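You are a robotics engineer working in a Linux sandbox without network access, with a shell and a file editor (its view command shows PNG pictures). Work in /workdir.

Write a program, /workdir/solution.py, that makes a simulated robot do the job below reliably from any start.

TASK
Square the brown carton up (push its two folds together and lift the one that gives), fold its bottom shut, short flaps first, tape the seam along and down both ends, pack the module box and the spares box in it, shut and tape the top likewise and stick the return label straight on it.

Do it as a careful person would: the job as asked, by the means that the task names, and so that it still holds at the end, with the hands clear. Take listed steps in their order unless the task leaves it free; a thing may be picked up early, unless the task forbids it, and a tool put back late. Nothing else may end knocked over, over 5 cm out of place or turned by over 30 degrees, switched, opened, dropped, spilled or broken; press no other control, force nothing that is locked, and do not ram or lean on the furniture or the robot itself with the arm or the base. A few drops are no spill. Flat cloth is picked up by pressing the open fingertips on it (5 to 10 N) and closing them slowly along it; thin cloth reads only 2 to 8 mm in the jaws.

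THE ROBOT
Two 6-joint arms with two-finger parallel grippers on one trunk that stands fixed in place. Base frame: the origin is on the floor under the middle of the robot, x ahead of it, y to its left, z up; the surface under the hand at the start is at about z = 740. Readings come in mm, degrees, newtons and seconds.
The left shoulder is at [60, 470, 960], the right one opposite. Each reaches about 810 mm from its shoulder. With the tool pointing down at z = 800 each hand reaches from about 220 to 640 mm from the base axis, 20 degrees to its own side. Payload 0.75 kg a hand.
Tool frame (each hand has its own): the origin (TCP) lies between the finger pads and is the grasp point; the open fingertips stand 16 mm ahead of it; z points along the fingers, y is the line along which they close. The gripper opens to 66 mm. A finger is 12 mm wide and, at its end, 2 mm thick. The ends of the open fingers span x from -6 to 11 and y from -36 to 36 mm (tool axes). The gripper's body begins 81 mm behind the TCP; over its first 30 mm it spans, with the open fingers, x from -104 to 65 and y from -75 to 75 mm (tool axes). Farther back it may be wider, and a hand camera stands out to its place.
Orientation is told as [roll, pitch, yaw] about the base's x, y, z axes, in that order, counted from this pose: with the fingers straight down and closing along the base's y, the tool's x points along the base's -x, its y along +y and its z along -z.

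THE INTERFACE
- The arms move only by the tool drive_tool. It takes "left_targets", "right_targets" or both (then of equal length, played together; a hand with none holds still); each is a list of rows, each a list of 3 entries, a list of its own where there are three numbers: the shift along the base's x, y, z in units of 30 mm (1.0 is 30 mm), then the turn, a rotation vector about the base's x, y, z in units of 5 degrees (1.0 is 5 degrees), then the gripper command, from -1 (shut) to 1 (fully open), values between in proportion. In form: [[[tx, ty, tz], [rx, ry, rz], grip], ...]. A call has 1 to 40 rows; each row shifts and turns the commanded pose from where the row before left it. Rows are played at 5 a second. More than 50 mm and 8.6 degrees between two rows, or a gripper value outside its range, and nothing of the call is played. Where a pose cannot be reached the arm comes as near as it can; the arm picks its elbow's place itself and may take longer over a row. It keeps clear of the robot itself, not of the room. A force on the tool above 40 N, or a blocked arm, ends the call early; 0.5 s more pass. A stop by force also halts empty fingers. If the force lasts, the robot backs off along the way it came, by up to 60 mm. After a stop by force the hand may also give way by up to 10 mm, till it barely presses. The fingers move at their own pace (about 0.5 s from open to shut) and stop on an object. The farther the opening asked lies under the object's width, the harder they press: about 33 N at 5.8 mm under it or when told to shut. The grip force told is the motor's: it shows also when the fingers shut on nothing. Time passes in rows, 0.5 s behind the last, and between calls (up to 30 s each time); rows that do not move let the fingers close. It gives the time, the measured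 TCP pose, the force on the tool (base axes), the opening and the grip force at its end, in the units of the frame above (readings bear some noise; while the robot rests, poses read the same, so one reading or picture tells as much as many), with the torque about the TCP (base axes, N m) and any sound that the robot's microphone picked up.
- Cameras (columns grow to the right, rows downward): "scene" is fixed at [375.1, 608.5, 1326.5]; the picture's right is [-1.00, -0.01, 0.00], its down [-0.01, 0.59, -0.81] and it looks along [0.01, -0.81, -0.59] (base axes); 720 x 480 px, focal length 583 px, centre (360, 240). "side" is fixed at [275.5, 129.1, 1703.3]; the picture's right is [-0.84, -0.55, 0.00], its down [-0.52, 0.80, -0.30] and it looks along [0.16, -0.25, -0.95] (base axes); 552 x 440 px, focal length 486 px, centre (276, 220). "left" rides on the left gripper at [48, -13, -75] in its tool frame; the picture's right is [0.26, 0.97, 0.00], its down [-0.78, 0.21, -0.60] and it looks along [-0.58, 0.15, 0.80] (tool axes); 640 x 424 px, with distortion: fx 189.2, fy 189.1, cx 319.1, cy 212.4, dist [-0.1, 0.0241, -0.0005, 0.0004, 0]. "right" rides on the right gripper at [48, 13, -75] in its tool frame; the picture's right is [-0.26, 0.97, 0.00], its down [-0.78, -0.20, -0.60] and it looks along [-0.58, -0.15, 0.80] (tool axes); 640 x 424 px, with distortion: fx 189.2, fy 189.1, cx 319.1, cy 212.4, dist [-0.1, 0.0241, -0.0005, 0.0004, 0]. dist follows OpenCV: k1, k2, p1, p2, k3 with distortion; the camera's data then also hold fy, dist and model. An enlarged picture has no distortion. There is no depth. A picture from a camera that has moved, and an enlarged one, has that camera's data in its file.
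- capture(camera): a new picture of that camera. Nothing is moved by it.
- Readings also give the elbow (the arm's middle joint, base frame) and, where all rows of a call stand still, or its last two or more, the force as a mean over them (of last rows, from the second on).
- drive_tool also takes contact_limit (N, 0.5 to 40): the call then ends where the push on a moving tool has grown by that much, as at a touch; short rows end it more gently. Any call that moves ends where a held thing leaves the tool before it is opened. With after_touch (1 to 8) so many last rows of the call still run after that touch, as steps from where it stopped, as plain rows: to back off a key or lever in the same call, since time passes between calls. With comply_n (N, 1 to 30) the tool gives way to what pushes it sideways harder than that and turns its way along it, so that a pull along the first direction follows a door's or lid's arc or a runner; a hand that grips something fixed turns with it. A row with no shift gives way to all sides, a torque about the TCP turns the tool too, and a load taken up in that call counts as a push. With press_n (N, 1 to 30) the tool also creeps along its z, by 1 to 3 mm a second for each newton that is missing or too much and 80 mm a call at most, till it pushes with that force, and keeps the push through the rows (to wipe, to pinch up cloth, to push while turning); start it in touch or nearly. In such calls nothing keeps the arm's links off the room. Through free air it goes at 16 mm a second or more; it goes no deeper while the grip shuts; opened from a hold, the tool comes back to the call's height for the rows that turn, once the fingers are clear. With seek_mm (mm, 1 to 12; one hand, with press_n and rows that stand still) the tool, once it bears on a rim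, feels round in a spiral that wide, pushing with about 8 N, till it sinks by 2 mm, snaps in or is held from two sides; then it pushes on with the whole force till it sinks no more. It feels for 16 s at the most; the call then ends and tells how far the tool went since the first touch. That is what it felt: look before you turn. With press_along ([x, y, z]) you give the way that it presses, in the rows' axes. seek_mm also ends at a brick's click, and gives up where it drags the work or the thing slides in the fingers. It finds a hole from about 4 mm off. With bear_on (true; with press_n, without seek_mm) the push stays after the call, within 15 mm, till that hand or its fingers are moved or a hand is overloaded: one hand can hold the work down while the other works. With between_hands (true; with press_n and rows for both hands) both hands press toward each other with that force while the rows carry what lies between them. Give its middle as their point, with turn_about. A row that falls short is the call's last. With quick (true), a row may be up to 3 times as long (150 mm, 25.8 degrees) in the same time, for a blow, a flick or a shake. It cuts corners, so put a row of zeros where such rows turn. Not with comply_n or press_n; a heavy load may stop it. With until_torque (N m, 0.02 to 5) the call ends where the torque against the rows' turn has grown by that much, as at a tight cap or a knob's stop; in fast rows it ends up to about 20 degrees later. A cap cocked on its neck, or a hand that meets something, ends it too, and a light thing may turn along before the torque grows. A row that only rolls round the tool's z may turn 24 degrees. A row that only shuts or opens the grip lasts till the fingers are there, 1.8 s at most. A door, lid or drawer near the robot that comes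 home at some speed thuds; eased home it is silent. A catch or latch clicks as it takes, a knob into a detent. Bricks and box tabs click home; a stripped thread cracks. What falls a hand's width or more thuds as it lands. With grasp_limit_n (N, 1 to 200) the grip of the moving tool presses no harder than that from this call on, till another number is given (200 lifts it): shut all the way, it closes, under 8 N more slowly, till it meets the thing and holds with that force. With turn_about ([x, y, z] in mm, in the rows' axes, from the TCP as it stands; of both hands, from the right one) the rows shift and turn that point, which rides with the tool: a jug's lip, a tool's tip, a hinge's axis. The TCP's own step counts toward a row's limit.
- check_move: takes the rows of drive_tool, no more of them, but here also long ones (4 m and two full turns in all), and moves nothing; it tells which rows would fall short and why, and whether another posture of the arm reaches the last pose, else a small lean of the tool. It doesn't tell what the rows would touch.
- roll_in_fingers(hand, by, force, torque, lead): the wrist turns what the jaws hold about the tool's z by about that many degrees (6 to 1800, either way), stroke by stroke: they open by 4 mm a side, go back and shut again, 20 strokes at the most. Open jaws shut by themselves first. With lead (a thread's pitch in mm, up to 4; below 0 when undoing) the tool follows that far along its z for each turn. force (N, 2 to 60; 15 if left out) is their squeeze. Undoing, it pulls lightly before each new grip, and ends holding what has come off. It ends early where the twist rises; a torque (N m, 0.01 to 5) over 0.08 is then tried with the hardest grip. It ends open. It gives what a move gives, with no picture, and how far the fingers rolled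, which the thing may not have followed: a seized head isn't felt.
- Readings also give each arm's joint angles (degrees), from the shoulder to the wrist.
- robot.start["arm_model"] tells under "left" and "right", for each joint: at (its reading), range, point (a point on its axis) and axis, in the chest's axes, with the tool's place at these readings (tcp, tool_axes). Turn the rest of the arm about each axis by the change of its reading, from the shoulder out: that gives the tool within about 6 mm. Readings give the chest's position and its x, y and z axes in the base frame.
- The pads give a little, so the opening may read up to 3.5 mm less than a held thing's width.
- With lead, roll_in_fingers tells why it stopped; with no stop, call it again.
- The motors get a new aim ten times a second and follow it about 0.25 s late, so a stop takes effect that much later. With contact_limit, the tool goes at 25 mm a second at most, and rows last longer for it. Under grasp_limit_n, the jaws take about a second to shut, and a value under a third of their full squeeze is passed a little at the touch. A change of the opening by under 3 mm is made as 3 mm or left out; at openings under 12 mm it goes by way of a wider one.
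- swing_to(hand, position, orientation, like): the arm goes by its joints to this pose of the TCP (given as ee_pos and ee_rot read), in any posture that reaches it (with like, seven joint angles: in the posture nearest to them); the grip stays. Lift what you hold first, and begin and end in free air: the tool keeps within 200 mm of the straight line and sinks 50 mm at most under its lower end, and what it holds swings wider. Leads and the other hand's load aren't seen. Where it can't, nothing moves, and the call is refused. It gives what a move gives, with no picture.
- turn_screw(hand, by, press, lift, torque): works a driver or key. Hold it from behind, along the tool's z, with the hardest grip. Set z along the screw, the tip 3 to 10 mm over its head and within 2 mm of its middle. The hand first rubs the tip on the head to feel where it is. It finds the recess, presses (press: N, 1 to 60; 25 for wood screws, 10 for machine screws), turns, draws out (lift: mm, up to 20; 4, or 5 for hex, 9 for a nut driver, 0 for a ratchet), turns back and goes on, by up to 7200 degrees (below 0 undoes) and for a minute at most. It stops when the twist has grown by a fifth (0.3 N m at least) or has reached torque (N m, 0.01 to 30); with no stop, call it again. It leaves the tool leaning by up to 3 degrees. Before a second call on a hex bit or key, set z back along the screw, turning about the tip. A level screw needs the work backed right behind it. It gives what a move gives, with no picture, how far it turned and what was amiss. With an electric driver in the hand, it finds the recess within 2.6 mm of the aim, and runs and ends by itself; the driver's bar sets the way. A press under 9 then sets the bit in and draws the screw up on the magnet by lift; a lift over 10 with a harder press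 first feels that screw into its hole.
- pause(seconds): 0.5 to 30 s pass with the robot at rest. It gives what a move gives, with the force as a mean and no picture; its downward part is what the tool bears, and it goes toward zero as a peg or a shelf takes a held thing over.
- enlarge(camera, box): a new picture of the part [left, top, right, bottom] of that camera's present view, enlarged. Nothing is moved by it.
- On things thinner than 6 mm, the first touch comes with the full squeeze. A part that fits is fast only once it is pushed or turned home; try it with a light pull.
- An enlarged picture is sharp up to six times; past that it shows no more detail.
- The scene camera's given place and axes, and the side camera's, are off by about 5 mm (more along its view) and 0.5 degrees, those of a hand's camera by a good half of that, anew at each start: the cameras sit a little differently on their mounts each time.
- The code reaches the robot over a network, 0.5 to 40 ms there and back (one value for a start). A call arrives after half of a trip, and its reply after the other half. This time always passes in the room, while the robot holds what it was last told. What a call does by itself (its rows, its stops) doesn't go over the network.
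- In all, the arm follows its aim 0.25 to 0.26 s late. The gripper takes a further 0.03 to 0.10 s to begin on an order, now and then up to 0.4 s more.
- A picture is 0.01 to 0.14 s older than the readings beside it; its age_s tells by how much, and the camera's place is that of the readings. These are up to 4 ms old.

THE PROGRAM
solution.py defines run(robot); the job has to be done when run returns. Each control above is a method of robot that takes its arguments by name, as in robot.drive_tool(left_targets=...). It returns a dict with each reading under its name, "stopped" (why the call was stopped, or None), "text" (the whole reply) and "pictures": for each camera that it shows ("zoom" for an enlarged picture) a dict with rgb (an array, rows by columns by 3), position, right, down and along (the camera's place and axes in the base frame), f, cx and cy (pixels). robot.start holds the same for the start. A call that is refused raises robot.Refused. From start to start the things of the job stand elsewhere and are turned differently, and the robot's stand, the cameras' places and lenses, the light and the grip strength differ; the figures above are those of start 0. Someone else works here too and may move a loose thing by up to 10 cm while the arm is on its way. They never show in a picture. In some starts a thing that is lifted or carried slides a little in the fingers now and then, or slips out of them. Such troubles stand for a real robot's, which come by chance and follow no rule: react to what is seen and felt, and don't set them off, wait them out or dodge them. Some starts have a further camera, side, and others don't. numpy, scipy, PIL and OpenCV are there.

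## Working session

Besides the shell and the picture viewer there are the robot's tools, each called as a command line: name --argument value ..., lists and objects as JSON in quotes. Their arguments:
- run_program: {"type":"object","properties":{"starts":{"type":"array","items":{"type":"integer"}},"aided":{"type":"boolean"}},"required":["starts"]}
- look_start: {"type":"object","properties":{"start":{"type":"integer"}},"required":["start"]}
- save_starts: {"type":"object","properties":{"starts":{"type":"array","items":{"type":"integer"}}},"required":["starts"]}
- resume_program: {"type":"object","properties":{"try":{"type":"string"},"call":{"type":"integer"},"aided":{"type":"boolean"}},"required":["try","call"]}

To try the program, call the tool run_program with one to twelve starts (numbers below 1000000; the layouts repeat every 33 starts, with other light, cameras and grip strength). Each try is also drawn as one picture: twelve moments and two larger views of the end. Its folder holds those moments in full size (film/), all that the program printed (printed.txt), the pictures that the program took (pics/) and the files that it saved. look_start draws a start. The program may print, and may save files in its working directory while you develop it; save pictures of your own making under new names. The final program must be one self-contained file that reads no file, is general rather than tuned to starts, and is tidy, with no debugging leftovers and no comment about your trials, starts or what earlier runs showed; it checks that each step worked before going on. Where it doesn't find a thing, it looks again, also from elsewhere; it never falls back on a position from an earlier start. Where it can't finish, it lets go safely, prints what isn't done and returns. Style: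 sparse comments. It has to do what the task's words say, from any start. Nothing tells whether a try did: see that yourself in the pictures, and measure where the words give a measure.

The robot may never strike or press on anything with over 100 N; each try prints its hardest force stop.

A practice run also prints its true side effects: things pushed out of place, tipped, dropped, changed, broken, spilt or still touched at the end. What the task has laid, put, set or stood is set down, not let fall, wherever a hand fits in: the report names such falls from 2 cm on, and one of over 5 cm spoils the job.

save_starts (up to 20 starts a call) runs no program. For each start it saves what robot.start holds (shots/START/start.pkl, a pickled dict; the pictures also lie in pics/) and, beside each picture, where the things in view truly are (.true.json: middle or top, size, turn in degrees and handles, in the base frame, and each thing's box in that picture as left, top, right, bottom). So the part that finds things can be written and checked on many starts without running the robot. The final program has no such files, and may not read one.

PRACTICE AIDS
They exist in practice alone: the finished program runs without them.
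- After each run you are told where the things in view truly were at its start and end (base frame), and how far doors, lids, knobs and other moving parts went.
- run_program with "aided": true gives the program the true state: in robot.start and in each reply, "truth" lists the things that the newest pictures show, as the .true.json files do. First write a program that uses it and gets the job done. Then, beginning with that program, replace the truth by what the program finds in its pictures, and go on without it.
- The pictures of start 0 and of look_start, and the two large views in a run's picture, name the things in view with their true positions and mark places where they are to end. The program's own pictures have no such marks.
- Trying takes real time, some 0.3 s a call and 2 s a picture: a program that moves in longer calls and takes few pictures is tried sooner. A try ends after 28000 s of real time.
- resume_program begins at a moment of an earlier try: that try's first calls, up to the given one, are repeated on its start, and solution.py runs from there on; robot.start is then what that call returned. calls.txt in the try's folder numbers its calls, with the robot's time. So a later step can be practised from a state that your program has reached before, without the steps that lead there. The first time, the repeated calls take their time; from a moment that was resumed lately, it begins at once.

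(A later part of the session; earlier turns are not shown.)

```bash
cd /workdir; cat src/base.py src/arm.py
```

```text
"""Erects, packs, tapes and labels a carton with two arms. Lengths are in mm, angles in degrees, forces in N."""
from contextlib import suppress

import cv2
import numpy as np
from scipy.spatial import cKDTree
from scipy.spatial.transform import Rotation

A = np.array
EX, EY, EZ = np.eye(3)
HANDS = ('left', 'right')
BENCH = 740.0
DOWN = np.diag([-1.0, 1.0, -1.0])
TIP = A([0, 0, 16.0])


class Trouble(Exception):
    """A step did not work."""


# ---------------------------------------------------------------- geometry

def other(h): return HANDS[h == 'left']
def sd(a): return np.sin(np.radians(a))
def cd(a): return np.cos(np.radians(a))
def norm(v): return np.linalg.norm(v, axis=-1)
def unit(v): return A(v, float) / norm(v)
def wrap(a, period=360.0): return (a + period / 2) % period - period / 2
def rv(v): return Rotation.from_rotvec(np.radians(v)).as_matrix()
def vr(R): return np.degrees(Rotation.from_matrix(R).as_rotvec())
def rx(a): return A([[1, 0, 0], [0, cd(a), -sd(a)], [0, sd(a), cd(a)]])
def ry(a): return A([[cd(a), 0, sd(a)], [0, 1, 0], [-sd(a), 0, cd(a)]])
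def rz(a): return A([[cd(a), -sd(a), 0], [sd(a), cd(a), 0], [0, 0, 1]])
def axes(z, y): return np.column_stack([np.cross(y, z), y, z])


def tf(p=(0, 0, 0), R=None):
    T = np.eye(4)
    T[:3, 3] = p
    if R is not None:
        T[:3, :3] = R
    return T


def inv(T): return tf(-T[:3, :3].T @ T[:3, 3], T[:3, :3].T)
def at(T, p): return np.asarray(p, float) @ T[:3, :3].T + T[:3, 3]
def up(T, z): return tf([0, 0, z]) @ T
def back(T, d): return T @ tf([0, 0, -d])
def tip(T): return at(T, TIP)
def nudge(T, x): return T @ tf(x[:3], rv(x[3:6]))
def place(x, z=BENCH): return tf([x[0], x[1], z], rz(x[2]))
def yaw_of(T): return np.degrees(np.arctan2(T[1, 0], T[0, 0]))
def turn_between(T0, T1): return vr(T1[:3, :3] @ T0[:3, :3].T)


def blend(T0, T1, s):
    return tf(T0[:3, 3] + s * (T1[:3, 3] - T0[:3, 3]), rv(s * turn_between(T0, T1)) @ T0[:3, :3])


def tool(p, head, tilt=0.0, roll=0.0):
    """Fingertips at p, leaning by `tilt` so that they point toward `head`; `roll` turns about the fingers."""
    R = rz(head) @ ry(-tilt) @ rz(roll) @ DOWN
    return tf(A(p, float) - 16 * R[:, 2], R)


def eye(p, dist, head, tilt, roll=0.0):
    """The tool pose whose camera sees p clear of the fingers, from that distance and direction."""
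    R = rz(head) @ ry(-tilt) @ rz(roll) @ DOWN
    S = R @ ry(10)
    return tf(A(p, float) - dist * R[:, 2] - S @ [48, 0, -75], S)


# ---------------------------------------------------------------- kinematics

SHOULDER = {'left': A([60.0, 470, 960]), 'right': A([60.0, -470, 960])}
TRUNK = A([188.0, 818])  # x and z of the upper front edge of what the hands have to keep off
HULL = A([[x, s * y, z] for s in (-1, 1) for x, y, z in ((-6, 36, 16), (11, 36, 16), (0, 52, -40), (0, 86, -85), (0, 86, -100), (55, 25, -68),
          (55, 25, -110), (-92, 22, -100), (-92, 22, -135), (34, 34, -150), (-34, 34, -150), (34, 34, -230), (-34, 34, -230))])
SIGN = {'left': -1, 'right': 1}
UPPER, FORE, HAND, BEND = np.hypot(300, 60), 300.0, 200.0, np.degrees(np.arctan2(60, 300))
LIMITS = A([[-175, -104, 2, -175, -105, -175], [175, 70, 178, 175, 126, 175]], float)
STIFF = np.radians([77, 265, 227, 45, 55, 20])
FRICTION = A([0.13, 0.65, 0.4, 0.18, 0.13, 0.17])


def chain(h, q):
    """The tool's pose, and a point and the direction of each joint's axis."""
    s = SIGN[h]
    R0 = rz(s * q[0])
    elbow = SHOULDER[h] + R0 @ ry(q[1]) @ [60, 0, 300]
    R2 = R0 @ ry(q[1] + q[2])
    w = elbow + FORE * R2[:, 2]
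    R3 = R2 @ rz(s * q[3])
    R = R3 @ ry(q[4]) @ rz(s * q[5])
    return (tf(w + HAND * R[:, 2], R), A([SHOULDER[h], SHOULDER[h], elbow, w, w, w]),
            A([s * EZ, R0[:, 1], R0[:, 1], s * R2[:, 2], R3[:, 1], s * R[:, 2]]))


def fk(h, q): return chain(h, q)[0]
def foot(h, error): return nudge(tf(SHOULDER[h]), error[6:12]) @ tf(-SHOULDER[h])


def ik(h, T, flip=False):
    s = SIGN[h]
    w = T[:3, 3] - HAND * T[:3, 2] - SHOULDER[h]
    d = norm(w)
    if not 100 < d < UPPER + FORE - 0.5:
        return None
    head, slope = np.degrees(np.arctan2([w[1], np.hypot(w[0], w[1])], [w[0], w[2]]))
    a, b = np.degrees(np.arccos([(UPPER**2 + d**2 - FORE**2) / (2 * UPPER * d),
                                 (UPPER**2 + FORE**2 - d**2) / (2 * UPPER * FORE)]))
    M = (rz(head) @ ry(slope - a + 180 - b)).T @ T[:3, :3]
    q4, q5, q6 = np.degrees(np.arctan2([M[1, 2], np.hypot(M[0, 2], M[1, 2]), M[2, 1]], [M[0, 2], M[2, 2], -M[2, 0]]))
    if flip:
        q4, q5, q6 = wrap(q4 + 180), -q5, wrap(q6 + 180)
    return A([s * head, slope - a - BEND, 180 - b + BEND, s * q4, q5, s * q6])


def follow(h, T, q0):
    """The joint angles for T that lie nearest to q0."""
    q = ik(h, T)
    if q is None:
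        return None
    both = q, q * [1, 1, 1, 1, -1, 1] + [0, 0, 0, 180, 0, 180]
    return min((q0 + wrap(c - q0) for c in both), key=lambda c: np.abs(c - q0).sum())


def dense(way, step=30.0, turn=8.0):
    out = way[:1]
    for T0, T1 in zip(way, way[1:]):
        n = int(max(norm(T1[:3, 3] - T0[:3, 3]) / step, norm(turn_between(T0, T1)) / turn)) + 1
        out += [blend(T0, T1, (i + 1) / n) for i in range(n - 1)] + [T1]
    return out


def ease(h, way):
    """How many degrees the joints have to spare along these poses, and whether the wrist is flipped for that."""
    way, best = dense(way), (-99.0, False)
    off_trunk = (A([at(T, HULL) for T in way])[..., ::2] - TRUNK).max(-1).min() + 2
    for flip in (False, True):
        Q = [ik(h, way[0], flip)]
        for T in way:
            if Q[-1] is not None:
                Q.append(follow(h, T, Q[-1]))
        if Q[-1] is None:
            break
        Q = A(Q)
        spare = min((Q - LIMITS[0]).min(), (LIMITS[1] - Q).min(), Q[:, 2].min() - BEND - 5,
                    45 - np.abs(np.diff(Q, axis=0)).max(), 2 * np.abs(Q[:, 4]).min() - 8, off_trunk)
        best = max(best, (float(spare), flip))
        if spare > 10:
            break
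    return best


def swing(h, q0, q1, floor, outline):
    """Joint angles from q0 to q1: the wrist goes round the shoulder, with the hand's outline above floor(points)."""
    wrists = [at(fk(h, q), [0, 0, -HAND]) - SHOULDER[h] for q in (q0, q1)]
    w0, w1 = (A([norm(w[:2]), w[2]]) for w in wrists)
    n = int(max(np.abs(q1 - q0).max() / 4, norm(w1 - w0) / 25)) + 1

    def angles(s, more):
        w = w0 + s * (w1 - w0) + more
        w *= min(1, (UPPER + FORE - 1) / norm(w))
        q = q0 + s * (q1 - q0)
        q[1:3] = ik(h, tf(SHOULDER[h] + [w[0], 0, w[1] + HAND]))[1:3]
        return q

    def lack(q):
        P = at(fk(h, q), outline)
        return np.maximum([150 - norm((P - SHOULDER[h])[:, :2]).min(), (floor(P) - P[:, 2]).max()], 0)

    def rise(s, more):
        return [angles(s, more * k) for k in np.arange(0, 1, 25 / max(norm(more), 25))]

    S, more = np.linspace(0, 1, n + 1), np.zeros((n + 1, 2))
    for _ in range(3):
        more += [lack(angles(s, m)) for s, m in zip(S, more)]
    more = (more - 25 * np.abs(np.arange(n + 1) - np.arange(n + 1)[:, None])[..., None]).max(1)
    return A(rise(0, more[0]) + [angles(s, m) for s, m in zip(S, more)] + rise(1, more[-1])[::-1])


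def lead(h, q, push, point, load):
    """How far the soft joints must be aimed ahead to bear the arm, a load and a push at a point of the tool."""
    T, P, ax = chain(h, q)

    def torque(p, force, n=6):
        return (ax * np.cross(p - P, force)).sum(1) * (np.arange(6) < n) / 1000

    return (torque(P[2], 5.5 * EZ, 2) + torque(P[3], 7 * EZ, 3) + torque(at(T, point), push)
            + torque(at(T, load[1]), load[0] * EZ)) / STIFF


# ---------------------------------------------------------------- moving the arms

HOME = {h: tool([400, -330 * SIGN[h], 990], 0) for h in HANDS}


class Arm:
    """One arm. `goal` is where the tool should truly be, `aim` is what the motors were told for that."""

    def __init__(self, side, reply):
        self.side, self.reply = side, reply
        self.camera, self.offset, self.foot = Camera(side), np.zeros(6), np.eye(4)
        self.bias, self.trim, self.way = np.zeros(6), np.zeros(6), np.zeros(6)
        self.push, self.point, self.load = np.zeros(3), TIP, (0, np.zeros(3))
        self.grip, self.adrift, self.outline = 1.0, False, OUTLINE
        self.q = self.joints()
        self.goal = self.pose()
        self.aim = tf(self.goal[:3, 3] + [1, 0, 7.5], DOWN)

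    def read(self):
        R = Rotation.from_euler('xyz', self.reply[self.side + '_ee_rot'], degrees=True).as_matrix()
        return tf(self.reply[self.side + '_ee_pos'], R @ DOWN)

    def joints(self):
        rough = np.delete(A(self.reply[self.side + '_joint angles'], float), 2)
        q = follow(self.side, self.read(), rough)
        return q if q is not None and np.abs(q - rough).max() < 0.5 else rough

    def reach(self, q): return self.foot @ fk(self.side, q)
    def pose(self): return self.reach(self.joints() + self.offset)
    def width(self): return self.reply[self.side + '_gripper_width']
    def gripping(self): return self.width() > 33 * (1 + self.grip) + 1
    def miss(self): return tip(self.pose()) - tip(self.goal)

    def bear(self, weight=0.0, points=np.zeros((0, 3))):
        """Allow for a held thing, given by points in the tool's frame."""
        self.load, self.outline = (weight, points.sum(0) / max(len(points), 1)), np.vstack([OUTLINE, points])

    def angles(self, T, near=None):
        q = follow(self.side, inv(self.foot) @ T, self.q if near is None else near)
        if q is None:
            raise Trouble(f'the {self.side} arm does not reach that far')
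        return q

    def calibrate(self):
        self.q = self.q + self.camera.error[:6] - self.offset
        self.offset, self.foot = self.camera.error[:6].copy(), foot(self.side, self.camera.error)
        self.goal = self.reach(self.q)

    def aim_for(self, q):
        ahead = lead(self.side, q, self.push, self.point, self.load) + FRICTION * self.way + self.bias + self.trim
        return fk(self.side, q - self.offset + ahead)

    def vet(self, way):
        q = self.q
        for T in way:
            q, last = self.angles(T, q), q
            if min((q - LIMITS[0]).min(), (LIMITS[1] - q).min()) < 0 or np.abs(q - last).max() > 45:
                raise Trouble(f'the {self.side} arm is at the end of a joint')

    def advance(self, T, push):
        q = self.angles(T)
        self.way = np.clip(self.way + (q - self.q) / 0.2, -1, 1)
        self.q, self.goal, self.push = q, T, push
        return self.aim_for(q)

    def relax(self):
        """Take the place where the tool is for its goal."""
        self.q = self.joints() + self.offset
        self.goal, self.push, self.way, self.trim = self.pose(), np.zeros(3), np.zeros(6), np.zeros(6)

    def restart(self):
        """Carry on from where a stopped call has left the arm."""
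        self.relax()
        self.aim, self.adrift = self.aim_for(self.q), True

    def correct(self, gain):
        """Learn from the miss at rest in free air; returns what is left of it, joint by joint."""
        e = self.angles(self.goal) - self.angles(self.pose())
        if self.adrift:
            self.aim, self.adrift = fk(self.side, self.angles(self.foot @ self.aim) - e), False
            return 0 * e
        if abs(self.q[4]) > 20:
            self.bias += gain * np.clip(e, -1, 1)
        return e


class Arms:
    def __init__(self, robot):
        self.robot, self.scene, self.heard = robot, Camera('scene'), ''
        self.arm = {h: Arm(h, robot.start) for h in HANDS}
        self.left, self.right = self.arm['left'], self.arm['right']

    def call(self, name, **args):
        try:
            reply = getattr(self.robot, name)(**args)
        except self.robot.Refused as why:
            raise Trouble(f'{name} was refused: {why}')
        if 'left_ee_pos' in reply:
            self.left.reply = self.right.reply = reply
        self.heard += str(reply.get('heard') or '')
        return reply

    def go(self, left=None, right=None, gl=None, gr=None, fl=None, fr=None, step=30.0, turn=6.0, rows=1, hold=0, **more):
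        """Move through the poses given for each hand, with grips gl, gr, while the pushes change to fl, fr."""
        ways, pushes = {}, {}
        for arm, way, grip, push in zip((self.left, self.right), (left, right), (gl, gr), (fl, fr)):
            if way is not None or grip is not None or push is not None:
                ways[arm] = [arm.goal] + (way if isinstance(way, list) else [arm.goal if way is None else way])
                pushes[arm] = arm.push, arm.push if push is None else A(push, float)
                arm.grip = arm.grip if grip is None else grip
        poses = []
        for i in range(max(map(len, ways.values())) - 1):
            legs = {arm: (way[min(i, len(way) - 1)], way[min(i + 1, len(way) - 1)]) for arm, way in ways.items()}
            n = max(max(rows, norm(b[:3, 3] - a[:3, 3]) / step, norm(turn_between(a, b)) / turn) for a, b in legs.values())
            n = int(np.ceil(n - 1e-6))
            poses += [{arm: blend(a, b, (j + 1) / n) for arm, (a, b) in legs.items()} for j in range(n)]
        steps = [{arm: (T, pushes[arm][0] + (pushes[arm][1] - pushes[arm][0]) * (i + 1) / len(poses))
                  for arm, T in row.items()} for i, row in enumerate(poses)]
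        for arm in ways:
            arm.vet([row[arm] for row in poses])
        played = [r for row in steps + steps[-1:] * hold for r in self.rows(row)]
        for i in range(0, len(played), 40):
            targets = {arm.side + '_targets': [row[arm] for row in played[i:i + 40]] for arm in ways}
            self.check(self.call('drive_tool', **targets, **more), ways)

    @staticmethod
    def rows(row):
        moves = {}
        for arm, (T, push) in row.items():
            aim = arm.advance(T, push)
            moves[arm], arm.aim = (aim[:3, 3] - arm.aim[:3, 3], turn_between(arm.aim, aim)), aim
        n = int(max(max(norm(d) / 49, norm(r) / 8.4) for d, r in moves.values())) + 1
        return [{arm: [(d / 30 / n).tolist(), (r / 5 / n).tolist(), float(arm.grip)] for arm, (d, r) in moves.items()}] * n

    def check(self, reply, arms):
        if reply['stopped']:
            self.left.restart()
            self.right.restart()
            raise Trouble(reply['stopped'])
        if 'out of reach' in reply['text']:
            far = max(norm(arm.miss()) for arm in arms) > 12
            for arm in arms:
                arm.restart()
            if far:
                raise Trouble('an arm fell short of its goal')
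        for arm in arms:
            arm.q = follow(arm.side, inv(arm.foot) @ arm.goal, arm.joints() + arm.offset)

    def move(self, h, way=None, grip=None, push=None, **more):
        self.go(**{h: way, 'g' + h[0]: grip, 'f' + h[0]: push}, **more)

    def hop(self, arm, q):
        """A short move by the joints, for where the wrist passes its singular posture."""
        arm.way = np.zeros(6)
        T = arm.aim_for(q)
        angles = Rotation.from_matrix(T[:3, :3] @ DOWN).as_euler('xyz', degrees=True)
        reply = self.call('swing_to', hand=arm.side, position=T[:3, 3].tolist(), orientation=angles.tolist(),
                          like=np.insert(q - arm.offset, 2, 0).tolist())
        arm.aim, arm.goal, arm.q = T, arm.reach(q), q
        self.check(reply, [arm])

    def route(self, h, way, floor):
        """Joint angles over all things, or above `floor`, to the start of the way, in the wrist posture that suits all of it."""
        arm = self.arm[h]
        way = [inv(arm.foot) @ T for T in way]
        spare, flip = ease(h, way)
        if spare < 1:
            raise Trouble(f'the {h} arm cannot get there')
        return swing(h, arm.q, ik(h, way[0], flip), self.room().floor if floor is None else lambda P: floor, arm.outline)

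    def apart(self, **paths):
        """The gap between what the arms sweep on these routes; an arm without one stands still."""
        return gap(*(arm_cloud(h, [*paths[h][::2], paths[h][-1]] if h in paths else [arm.q], arm.outline) for h, arm in self.arm.items()))

    def enter(self, floor=None, **ways):
        """Go to the start of each hand's way: together, one after the other, or with one hand making way first."""
        paths = {h: self.route(h, way, floor) for h, way in ways.items()}
        if len(paths) > 1 and self.apart(**paths) < 40:
            ends = {h: Q[-1:] for h, Q in paths.items()}
            gaps = {h: min(self.apart(**{h: paths[h]}), self.apart(**{**paths, h: ends[h]})) for h in HANDS}
            h = max(HANDS, key=gaps.get)
            if gaps[h] < min(35, self.apart() - 5, self.apart(**ends) - 5):
                home = {h: self.route(h, [HOME[h]], None) for h in HANDS}
                h = max(HANDS, key=lambda h: self.apart(**{h: home[h]}))
                self.travel({h: home[h]})
                h, floor = other(h), None
            for h in (h, other(h)):
                self.travel({h: self.route(h, ways[h], floor)})
        else:
            self.travel(paths)

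    def travel(self, paths):
        rest = {}
        for h, Q in paths.items():
            arm = self.arm[h]
            arm.trim = np.zeros(6)
            if Q[0, 4] * Q[-1, 4] < 0 or np.abs(Q[:, 4]).min() < 4:
                near = np.flatnonzero(np.abs(Q[:, 4]) < 10)
                i, j = near[0], min(near[-1] + 1, len(Q) - 1)
                if i:
                    self.move(h, [arm.reach(q) for q in Q[:i]])
                self.hop(arm, Q[j])
                Q = Q[j:]
            rest[h] = [arm.reach(q) for q in Q]
        self.go(**rest, hold=1)
        for h in paths:
            self.arm[h].correct(0.15)

    def settle(self, *hands, within=1.2):
        """Trim the aim till the hands rest on their goals."""
        for _ in range(3):
            off = [arm for arm in map(self.arm.get, hands)
                   if max(norm(arm.miss()), norm(turn_between(arm.goal, arm.pose()))) > within]
            if not off:
                return
            for arm in off:
                e = np.clip(arm.correct(0), -3, 3)
                turning = np.abs(e) > 0.12
                arm.trim += e * np.where(turning & (e * arm.way < 0), 0.5, 1)
                arm.way = np.where(turning, np.sign(e), arm.way)
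            self.go(**{arm.side: arm.goal for arm in off}, hold=1)

    def feel(self, h):
        """Lower the fingertips till they bear on something; returns their height there."""
        arm = self.arm[h]
        free = arm.miss()[2]
        for _ in range(12 if free < 10 else 0):
            self.move(h, up(arm.goal, -1.5), hold=1)
            if arm.miss()[2] > free + 1.6:
                return tip(arm.pose())[2]
        raise Trouble(f'the {h} hand does not find the bench')

    def listen(self):
        """The sounds since the last time of listening."""
        heard, self.heard = self.heard, ''
        return heard

    def look(self, h):
        picture, arm = self.call('capture', camera=h)['pictures'][h], self.arm.get(h)
        return View(picture, arm.camera, arm.joints(), arm.read()) if arm else View(picture, self.scene)
```

```bash
cd /workdir; cat src/know.py src/plan.py; cat b.sh S L
```

```text
# ---------------------------------------------------------------- keeping track of things

SURVEY = [(((400, 220), 400, -10, 10, 0), ((380, -200), 400, 20, 10, 0)),
          (((400, 120), 400, -40, 25, 80), ((400, -170), 400, 80, 30, 50)),
          (((420, 100), 400, -10, 30, -70), ((400, -170), 380, 100, 35, -70)),
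          (((400, -80), 400, -90, 30, -90), ((460, -480), 360, 0, 8, 0)),
          (((400, -120), 400, -80, 35, 0), ((450, -450), 380, -10, 25, 90)),
          (((400, -80), 380, -100, 40, 110), ((400, -300), 400, 100, 30, 150)),
          (((350, 20), 330, -50, 5, 90), ((400, -350), 380, 60, 35, 0))]


class Watcher(Arms):
    def __init__(self, robot):
        super().__init__(robot)
        self.carton, self.gun, self.feeder = flat_carton(), tape_gun(), label_feeder()
        self.boxes = [box('module box', 'pink', (160, 52, 30)), box('spares box', 'green', (95, 50, 32))]
        self.away = []

    def things(self, *without):
        gone = [t.name for t in (*without, *self.away)]
        return [t for t in (self.carton, *self.boxes, self.gun, self.feeder) if t.name not in gone]

    def room(self, *without): return Room(self.unknown, self.things(*without))
    def looks(self): return [self.look(camera) for camera in (*HANDS, 'scene')]

    def tour(self, floor=None, higher=0):
        views = []
        for i, pair in enumerate(SURVEY):
            self.enter(floor, **{h: [eye([*p, BENCH + higher], *r)] for h, (p, *r) in zip(HANDS, pair)})
            views += self.looks() if i in (1, 3) else [self.look(h) for h in HANDS]
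        return views

    def survey(self):
        """Find all things, and from them what is amiss in the arms and cameras."""
        cameras, things = [self.left.camera, self.right.camera, self.scene], self.things()
        for higher in (0, 50):
            views = self.tour(920, higher)
            for camera in cameras:
                camera.balance([v.rgb for v in views if v.camera is camera])
            align(views, things[:4])
            for thing in things:
                thing.x, thing.match = spot(views, thing)
            if min(t.match for t in things) > 0.35:
                fit(views, things, cameras)
                if min(t.match for t in things) > 0.5:
                    break
        else:
            raise Trouble(f'the {min(things, key=lambda t: t.match).name} is not to be seen')
        for arm in self.arm.values():
            arm.calibrate()
        self.front, self.unknown = heights(views, things)
        self.station = A([np.clip(self.front + 170, 380, 430), -178, -46])

    def locate(self, thing, views, within=130):
        """Fit the thing to these views, from its last place and else from where it is spotted; tells if it was seen."""
        old, results = thing.x, []
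        for afresh in (False, True):
            if afresh:
                x, share = spot(views, thing, old, within)
                if share < 0.35:
                    break
                thing.x = np.r_[x[:2], old[2] + wrap(x[2] - old[2], thing.period), old[3:]]
            fit(views, [thing], others=self.things(thing))
            results.append((thing.support * thing.match, thing.match, thing.x))
            if thing.match > 0.8:
                break
        thing.score, thing.match, x = max(results, key=lambda r: r[0])
        thing.x = x if thing.match > 0.5 else old
        return thing.match > 0.5

    def likeliest(self, views, variants, within=130):
        """The variant of a thing that fits best, if any does; the first is the one expected."""
        found = [t for t in variants if self.locate(t, views, within)]
        return max(found, key=lambda t: t.score * (1.1 if t is variants[0] else 1), default=None)

    def lookout(self, h, thing, avoid=None):
        return easiest(h, lookouts(h, thing.faces(thing.x).mean((0, 1))), 12, self.room(), avoid)

    def stand_by(self, h, thing, way=()):
        """Bring that hand where it sees the thing and leaves the other one free to go its way."""
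        busy = self.arm[other(h)]
        self.enter(**{h: self.lookout(h, thing, swept(busy.side, way or [busy.goal], busy.outline))})

    def find(self, thing, *variants):
        """Look for a thing from both sides, and else everywhere; returns the variant of it that fits best."""
        h = HANDS[int(thing.x[1] > 0)]
        first = self.lookout(h, thing)
        self.enter(**{h: first, other(h): self.lookout(other(h), thing, swept(h, first))})
        for within in (250, 999):
            found = self.likeliest(self.looks() if within < 999 else self.tour(higher=70), [thing, *variants], within)
            if found:
                return found
        raise Trouble(f'the {thing.name} is not to be seen')

    def review(self):
        """See which state the carton is in."""
        seen = self.find(self.carton, *variants(self.carton))
        self.carton = flat_carton(seen.x[:3]) if seen.state == 'lying' and seen.x[3] < 7 else seen

    def confirm(self, thing):
        """A last look before the hand touches the thing."""
        old = thing.x
        if self.locate(thing, self.looks()) and norm(thing.x[:3] - old[:3]) > 10:
            raise Trouble(f'the {thing.name} has moved')
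        thing.x = old

    def approach(self, thing, plan, idle=None):
        """Go to the start of the ways that plan() gives, and from there plan again with a new look at the thing."""
        ways = plan()
        for _ in range(4):
            if idle:
                busy = self.arm[other(idle)]
                ways[idle] = self.lookout(idle, thing, swept(busy.side, ways[busy.side], busy.outline))
            self.enter(**ways)
            if not self.locate(thing, self.looks()):
                self.find(thing)
            ways = plan()
            if all(norm(way[0][:3, 3] - self.arm[h].goal[:3, 3]) < 25 and norm(turn_between(way[0], self.arm[h].goal)) < 14
                   for h, way in ways.items()):
                self.enter(0, **ways)
                return ways
        raise Trouble(f'the {thing.name} does not stay in one place')

    def in_hand(self, h, thing, grip, *cameras):
        """The thing's pose in the tool's frame, from the expected one."""
        views = [self.look(camera) for camera in (h, *cameras)]
        held = Held(thing, views[0].hand(), grip)
        fit(views, [held], others=self.things())
        return inv(held.hand) @ held.pose() if held.match > 0.5 else grip

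# ---------------------------------------------------------------- planning

def footprint(*clouds, below=55):
    """A map of what these clouds of points sweep, low over the bench."""
    out = np.zeros(GRID.shape[:2], np.float32)
    for P in clouds:
        P = P[P[:, 2] < BENCH + below, :2]
        if len(P):
            cv2.fillConvexPoly(out, cv2.convexHull(np.rint((P - GRID[0, 0]) / CELL).astype(np.int32)[:, ::-1].copy()), below)
    return out


def places(xs, ys, yaws): return np.stack(np.meshgrid(xs, ys, yaws), -1).reshape(-1, 3).astype(float)


def spread_out(X, P):
    """The points P of a thing's own frame, at each of the places X."""
    c, s = cd(X[:, 2:]), sd(X[:, 2:])
    return np.dstack([X[:, :1] + c * P[:, 0] - s * P[:, 1], X[:, 1:2] + s * P[:, 0] + c * P[:, 1], 0 * c + P[:, 2] + BENCH])


def low(P, below):
    """The lowest of these points in each square centimetre."""
    P = P[np.argsort(P[:, 2])]
    P = P[P[:, 2] < below]
    return P[np.unique((P[:, :2] / 10).round(), axis=0, return_index=True)[1]]


def tube_cloud(tube, path):
    P = at(inv(tube.middle()), cloud(tube.faces(tube.x), 30))
    return np.vstack([at(M, P) for M in path])


def plan_squaring(flat, boxes, room, front, station, slack=0):
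    """Where to square the carton up, and the clouds of points that this sweeps."""
    C0, slab, core = flat.pose(), cloud(flat.local, 15), cloud(block([69.5, 0, 6], [315, 218, 1]), 15)
    tubes = [Tube('lying', [0, 0, 0], a) for a in (22, 45, 90, 115, OVERBEND)]
    walls = np.vstack([cloud(t.faces(t.x), 20) - BENCH * EZ for t in tubes])
    parts = [low(hand_cloud(way), 130) for way in squaring(np.eye(4)).values()] + [low(np.vstack([slab, walls]), 130)]
    X = np.vstack([flat.x, places(np.arange(300, 481, 10), np.arange(-220, 61, 10), np.arange(-110, -49, 5))])
    edge = np.minimum(spread_out(X, A([[-110, 0, 0], [255, 0, 0]]))[..., 0].min(1) - 30, X[:, 0] + 70 * cd(X[:, 2]) - 95)
    X = X[(edge > front - slack) & (spread_out(X, low(walls[walls[:, 2] > 25], 95))[..., 0].min(1) > TRUNK[0] - slack / 2)]
    clear = A([room(P).min() for x in np.array_split(X, 40) for P in spread_out(x, np.vstack(parts))])
    X, clear = X[clear >= 10 - slack], clear[clear >= 10 - slack]
    cost = norm(X[:, :2] - flat.x[:2]) + 2 * np.abs(X[:, 2] - flat.x[2])
    cost += (80 + 30 * slack) * (cost > 0) - 14 * clear.clip(0, 25)
    for thing in boxes:
        P = np.vstack(parts)
        cost += 150 * (Room(0 * GRID[..., 0], [thing])(spread_out(X, P[P[:, 2] < 55])).min(1) < 15)
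    touching = room(at(C0, core)) == 0
    for x in X[np.argsort(cost)]:
        C, tube = place(x), Tube('lying', x, 80)
        stages = [blend(C0, C, s) for s in np.linspace(0, 1, 9)]
        if (room(A([at(T, core) for T in stages])) == 0)[:, ~touching].any() or spare(squaring(C)) < 8 - slack:
            continue
        way, path = standing(tube, station)
        carried = tube_cloud(tube, path)
        if min(ease('right', way)[0] - 8, room(carried).min() - 10, room(hand_cloud(way, 66)).min() - 10) < -slack:
            continue
        ways = {} if (x == flat.x).all() else dragging(C0, C, room)
        if all(ease(h, way)[0] > 3 and room(hand_cloud(way)).min() >= 5 for h, way in ways.items()):
            return x, [*map(hand_cloud, ways.values()), np.vstack([at(T, slab) for T in stages]), carried] + [at(C, P) for P in parts]


def plan_flip(tube, room, front):
    """Where to land the carton when it is turned over, and which way round to turn it."""
    best = -999, None
    shape = at(inv(up(tube.pose(), 97)), cloud(tube.faces(tube.x), 30))
    X = places(np.arange(max(340, front + 120), 461, 20), np.arange(-170, -69, 20), tube.x[2] - 67 + A([-24, -12, 0, 12, 24]))
    for x in X[np.argsort(norm(X - tube.x[:3] - [-10, 40, -67]))]:
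        for sense in (1, -1):
            ways, path = flipping(tube.x, x, sense)
            clear = min(room(np.vstack([at(M, shape) for M in path[-8:]])).min(),
                        *(room(hand_cloud(way[-5:], 66)).min() for way in ways.values()))
            if clear - 10 > best[0]:
                best = max(best, (min(spare(ways), clear - 10), (x, sense)), key=lambda pair: pair[0])
        if best[0] > 7:
            break
    if best[0] < 1:
        raise Trouble('there is no room to turn the carton over')
    return best[1]


def flip_clouds(tube, x, sense):
    ways, path = flipping(tube.x, x, sense)
    shape = at(inv(up(tube.pose(), 97)), cloud(tube.faces(tube.x), 30))
    landed = Tube('upright', x)
    return [np.vstack([at(M, shape) for M in path] + [cloud(landed.faces(landed.x), 30)])] + [hand_cloud(way, 66) for way in ways.values()]


def plan_carry(h, thing, Q, room, P=None, margin=0):
    """A way on which that hand brings the box from P to Q, or None."""
    P, shape = thing.pose() if P is None else P, cloud(thing.local, 20)
    for high in (75, 115, 205, 290):
        if room(A([at(tf([*T[:2, 3], BENCH + high], T[:3, :3]), shape) for T in dense([P, Q], 20)])).min() > 15:
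            break
    ends = sorted((Q @ tf(R=rz(about)) for about in (0, 180)), key=lambda T: norm(turn_between(P, T)))
    for tilt in (0, 10, 20, 30):
        for end in ends:
            for turn in (0, 180):
                way = carrying(thing, P, end, high, turn, tilt)
                if ease(h, way)[0] > 3 + margin and room(hand_cloud(way[:3], 66)).min() >= 5 + margin:
                    return way


def plan_parking(thing, room, keep_out, front, wanted=None):
    """A hand and a free place for the box; `wanted` is a further test of that place."""
    shape = np.vstack([cloud(thing.local, 15), cloud(block([0, 0, 20], [30, 90, 10]), 15)])
    X = places(np.arange(front + 30, 600, 15), np.arange(-120, 451, 15), np.arange(0, 180, 22.5))
    P = spread_out(X, low(shape, 50))
    clear = np.minimum(room(P).min(1), Room(keep_out, [])(P).min(1))
    on_bench = spread_out(X, thing.local.reshape(-1, 3))[..., 0].min(1) > front - 10
    far = norm(X[:, :2] - SHOULDER['right'][:2])
    cost = (far.clip(540) if wanted else 0.3 * norm(X[:, :2] - thing.x[:2]) + 100 * (far > 575)) - 4 * clear
    order = np.argsort(cost)
    X = X[order[((clear >= 15) & on_bench & (norm(X[:, :2] - SHOULDER['left'][:2]) < 660))[order]]]
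    for margin in (5, 2, 0):
        for Q in map(place, X[:150]):
            for h in HANDS if not wanted or wanted(Q, margin) else ():
                found = plan_carry(h, thing, Q, room, margin=margin)
                if found and room(hand_cloud(found[4:], 66)).min() >= 10:
                    return h, Q
    raise Trouble(f'there is no place for the {thing.name}')
#!/bin/bash
# b.sh "python settings" [run call]  -> solution.py with hooks; with run+call embeds the state for resume
cd /workdir/src; cat base.py view.py shape.py see.py arm.py ways.py plan.py know.py job.py hook.py > ../solution.py; echo "$1" >> ../solution.py
if [ -n "$2" ]; then python3 - "$2" "$3" <<'P'
import sys, pickle, zlib, base64, glob
S = pickle.load(open(glob.glob(f'/workdir/runs/{sys.argv[1]}*/log.pkl')[0], 'rb'))[1]
s = [s for s in S.values() if pickle.loads(s)[0] == int(sys.argv[2])][0]
open('/workdir/solution.py', 'a').write(f'Dev.STATE = {base64.b64encode(zlib.compress(s))!r}\n'); print('resume at call', pickle.loads(s)[0])
P
fi
python3 -m py_compile ../solution.py; python3 -m pyflakes ../solution.py 2>/dev/null | grep -v "imported but\|redefinition"
#!/bin/bash
# S n : steps and troubles of the last n runs
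cd /workdir; date; for r in $(ls -t runs | head -$1); do echo "== $r $(grep STEP runs/$r/log.txt | sed 's/\[\([0-9]*\)\] STEP \([0-9]*\).*/\2@\1/' | tr '\n' ' ')"; grep "TROUB\|CRASH\|HELD label\|SEE label \[" runs/$r/log.txt | sed 's/(the readings are from//' | cut -c1-190; done
#!/bin/bash
# L run from [to]
awk -v a=${2:-0} -v b=${3:-9999} '{n=substr($1,2)+0; if (n>=a && n<=b) print}' runs/$1*/log.txt | grep -v "tour:" | sed -e 's/ 0d / /g; s/-0\b/0/g; s/ w0.0//g; s/w66.0/o/g; s/w65.[0-9]/o/g; s/(the readings are.*//' | cut -c1-${W:-200}
```

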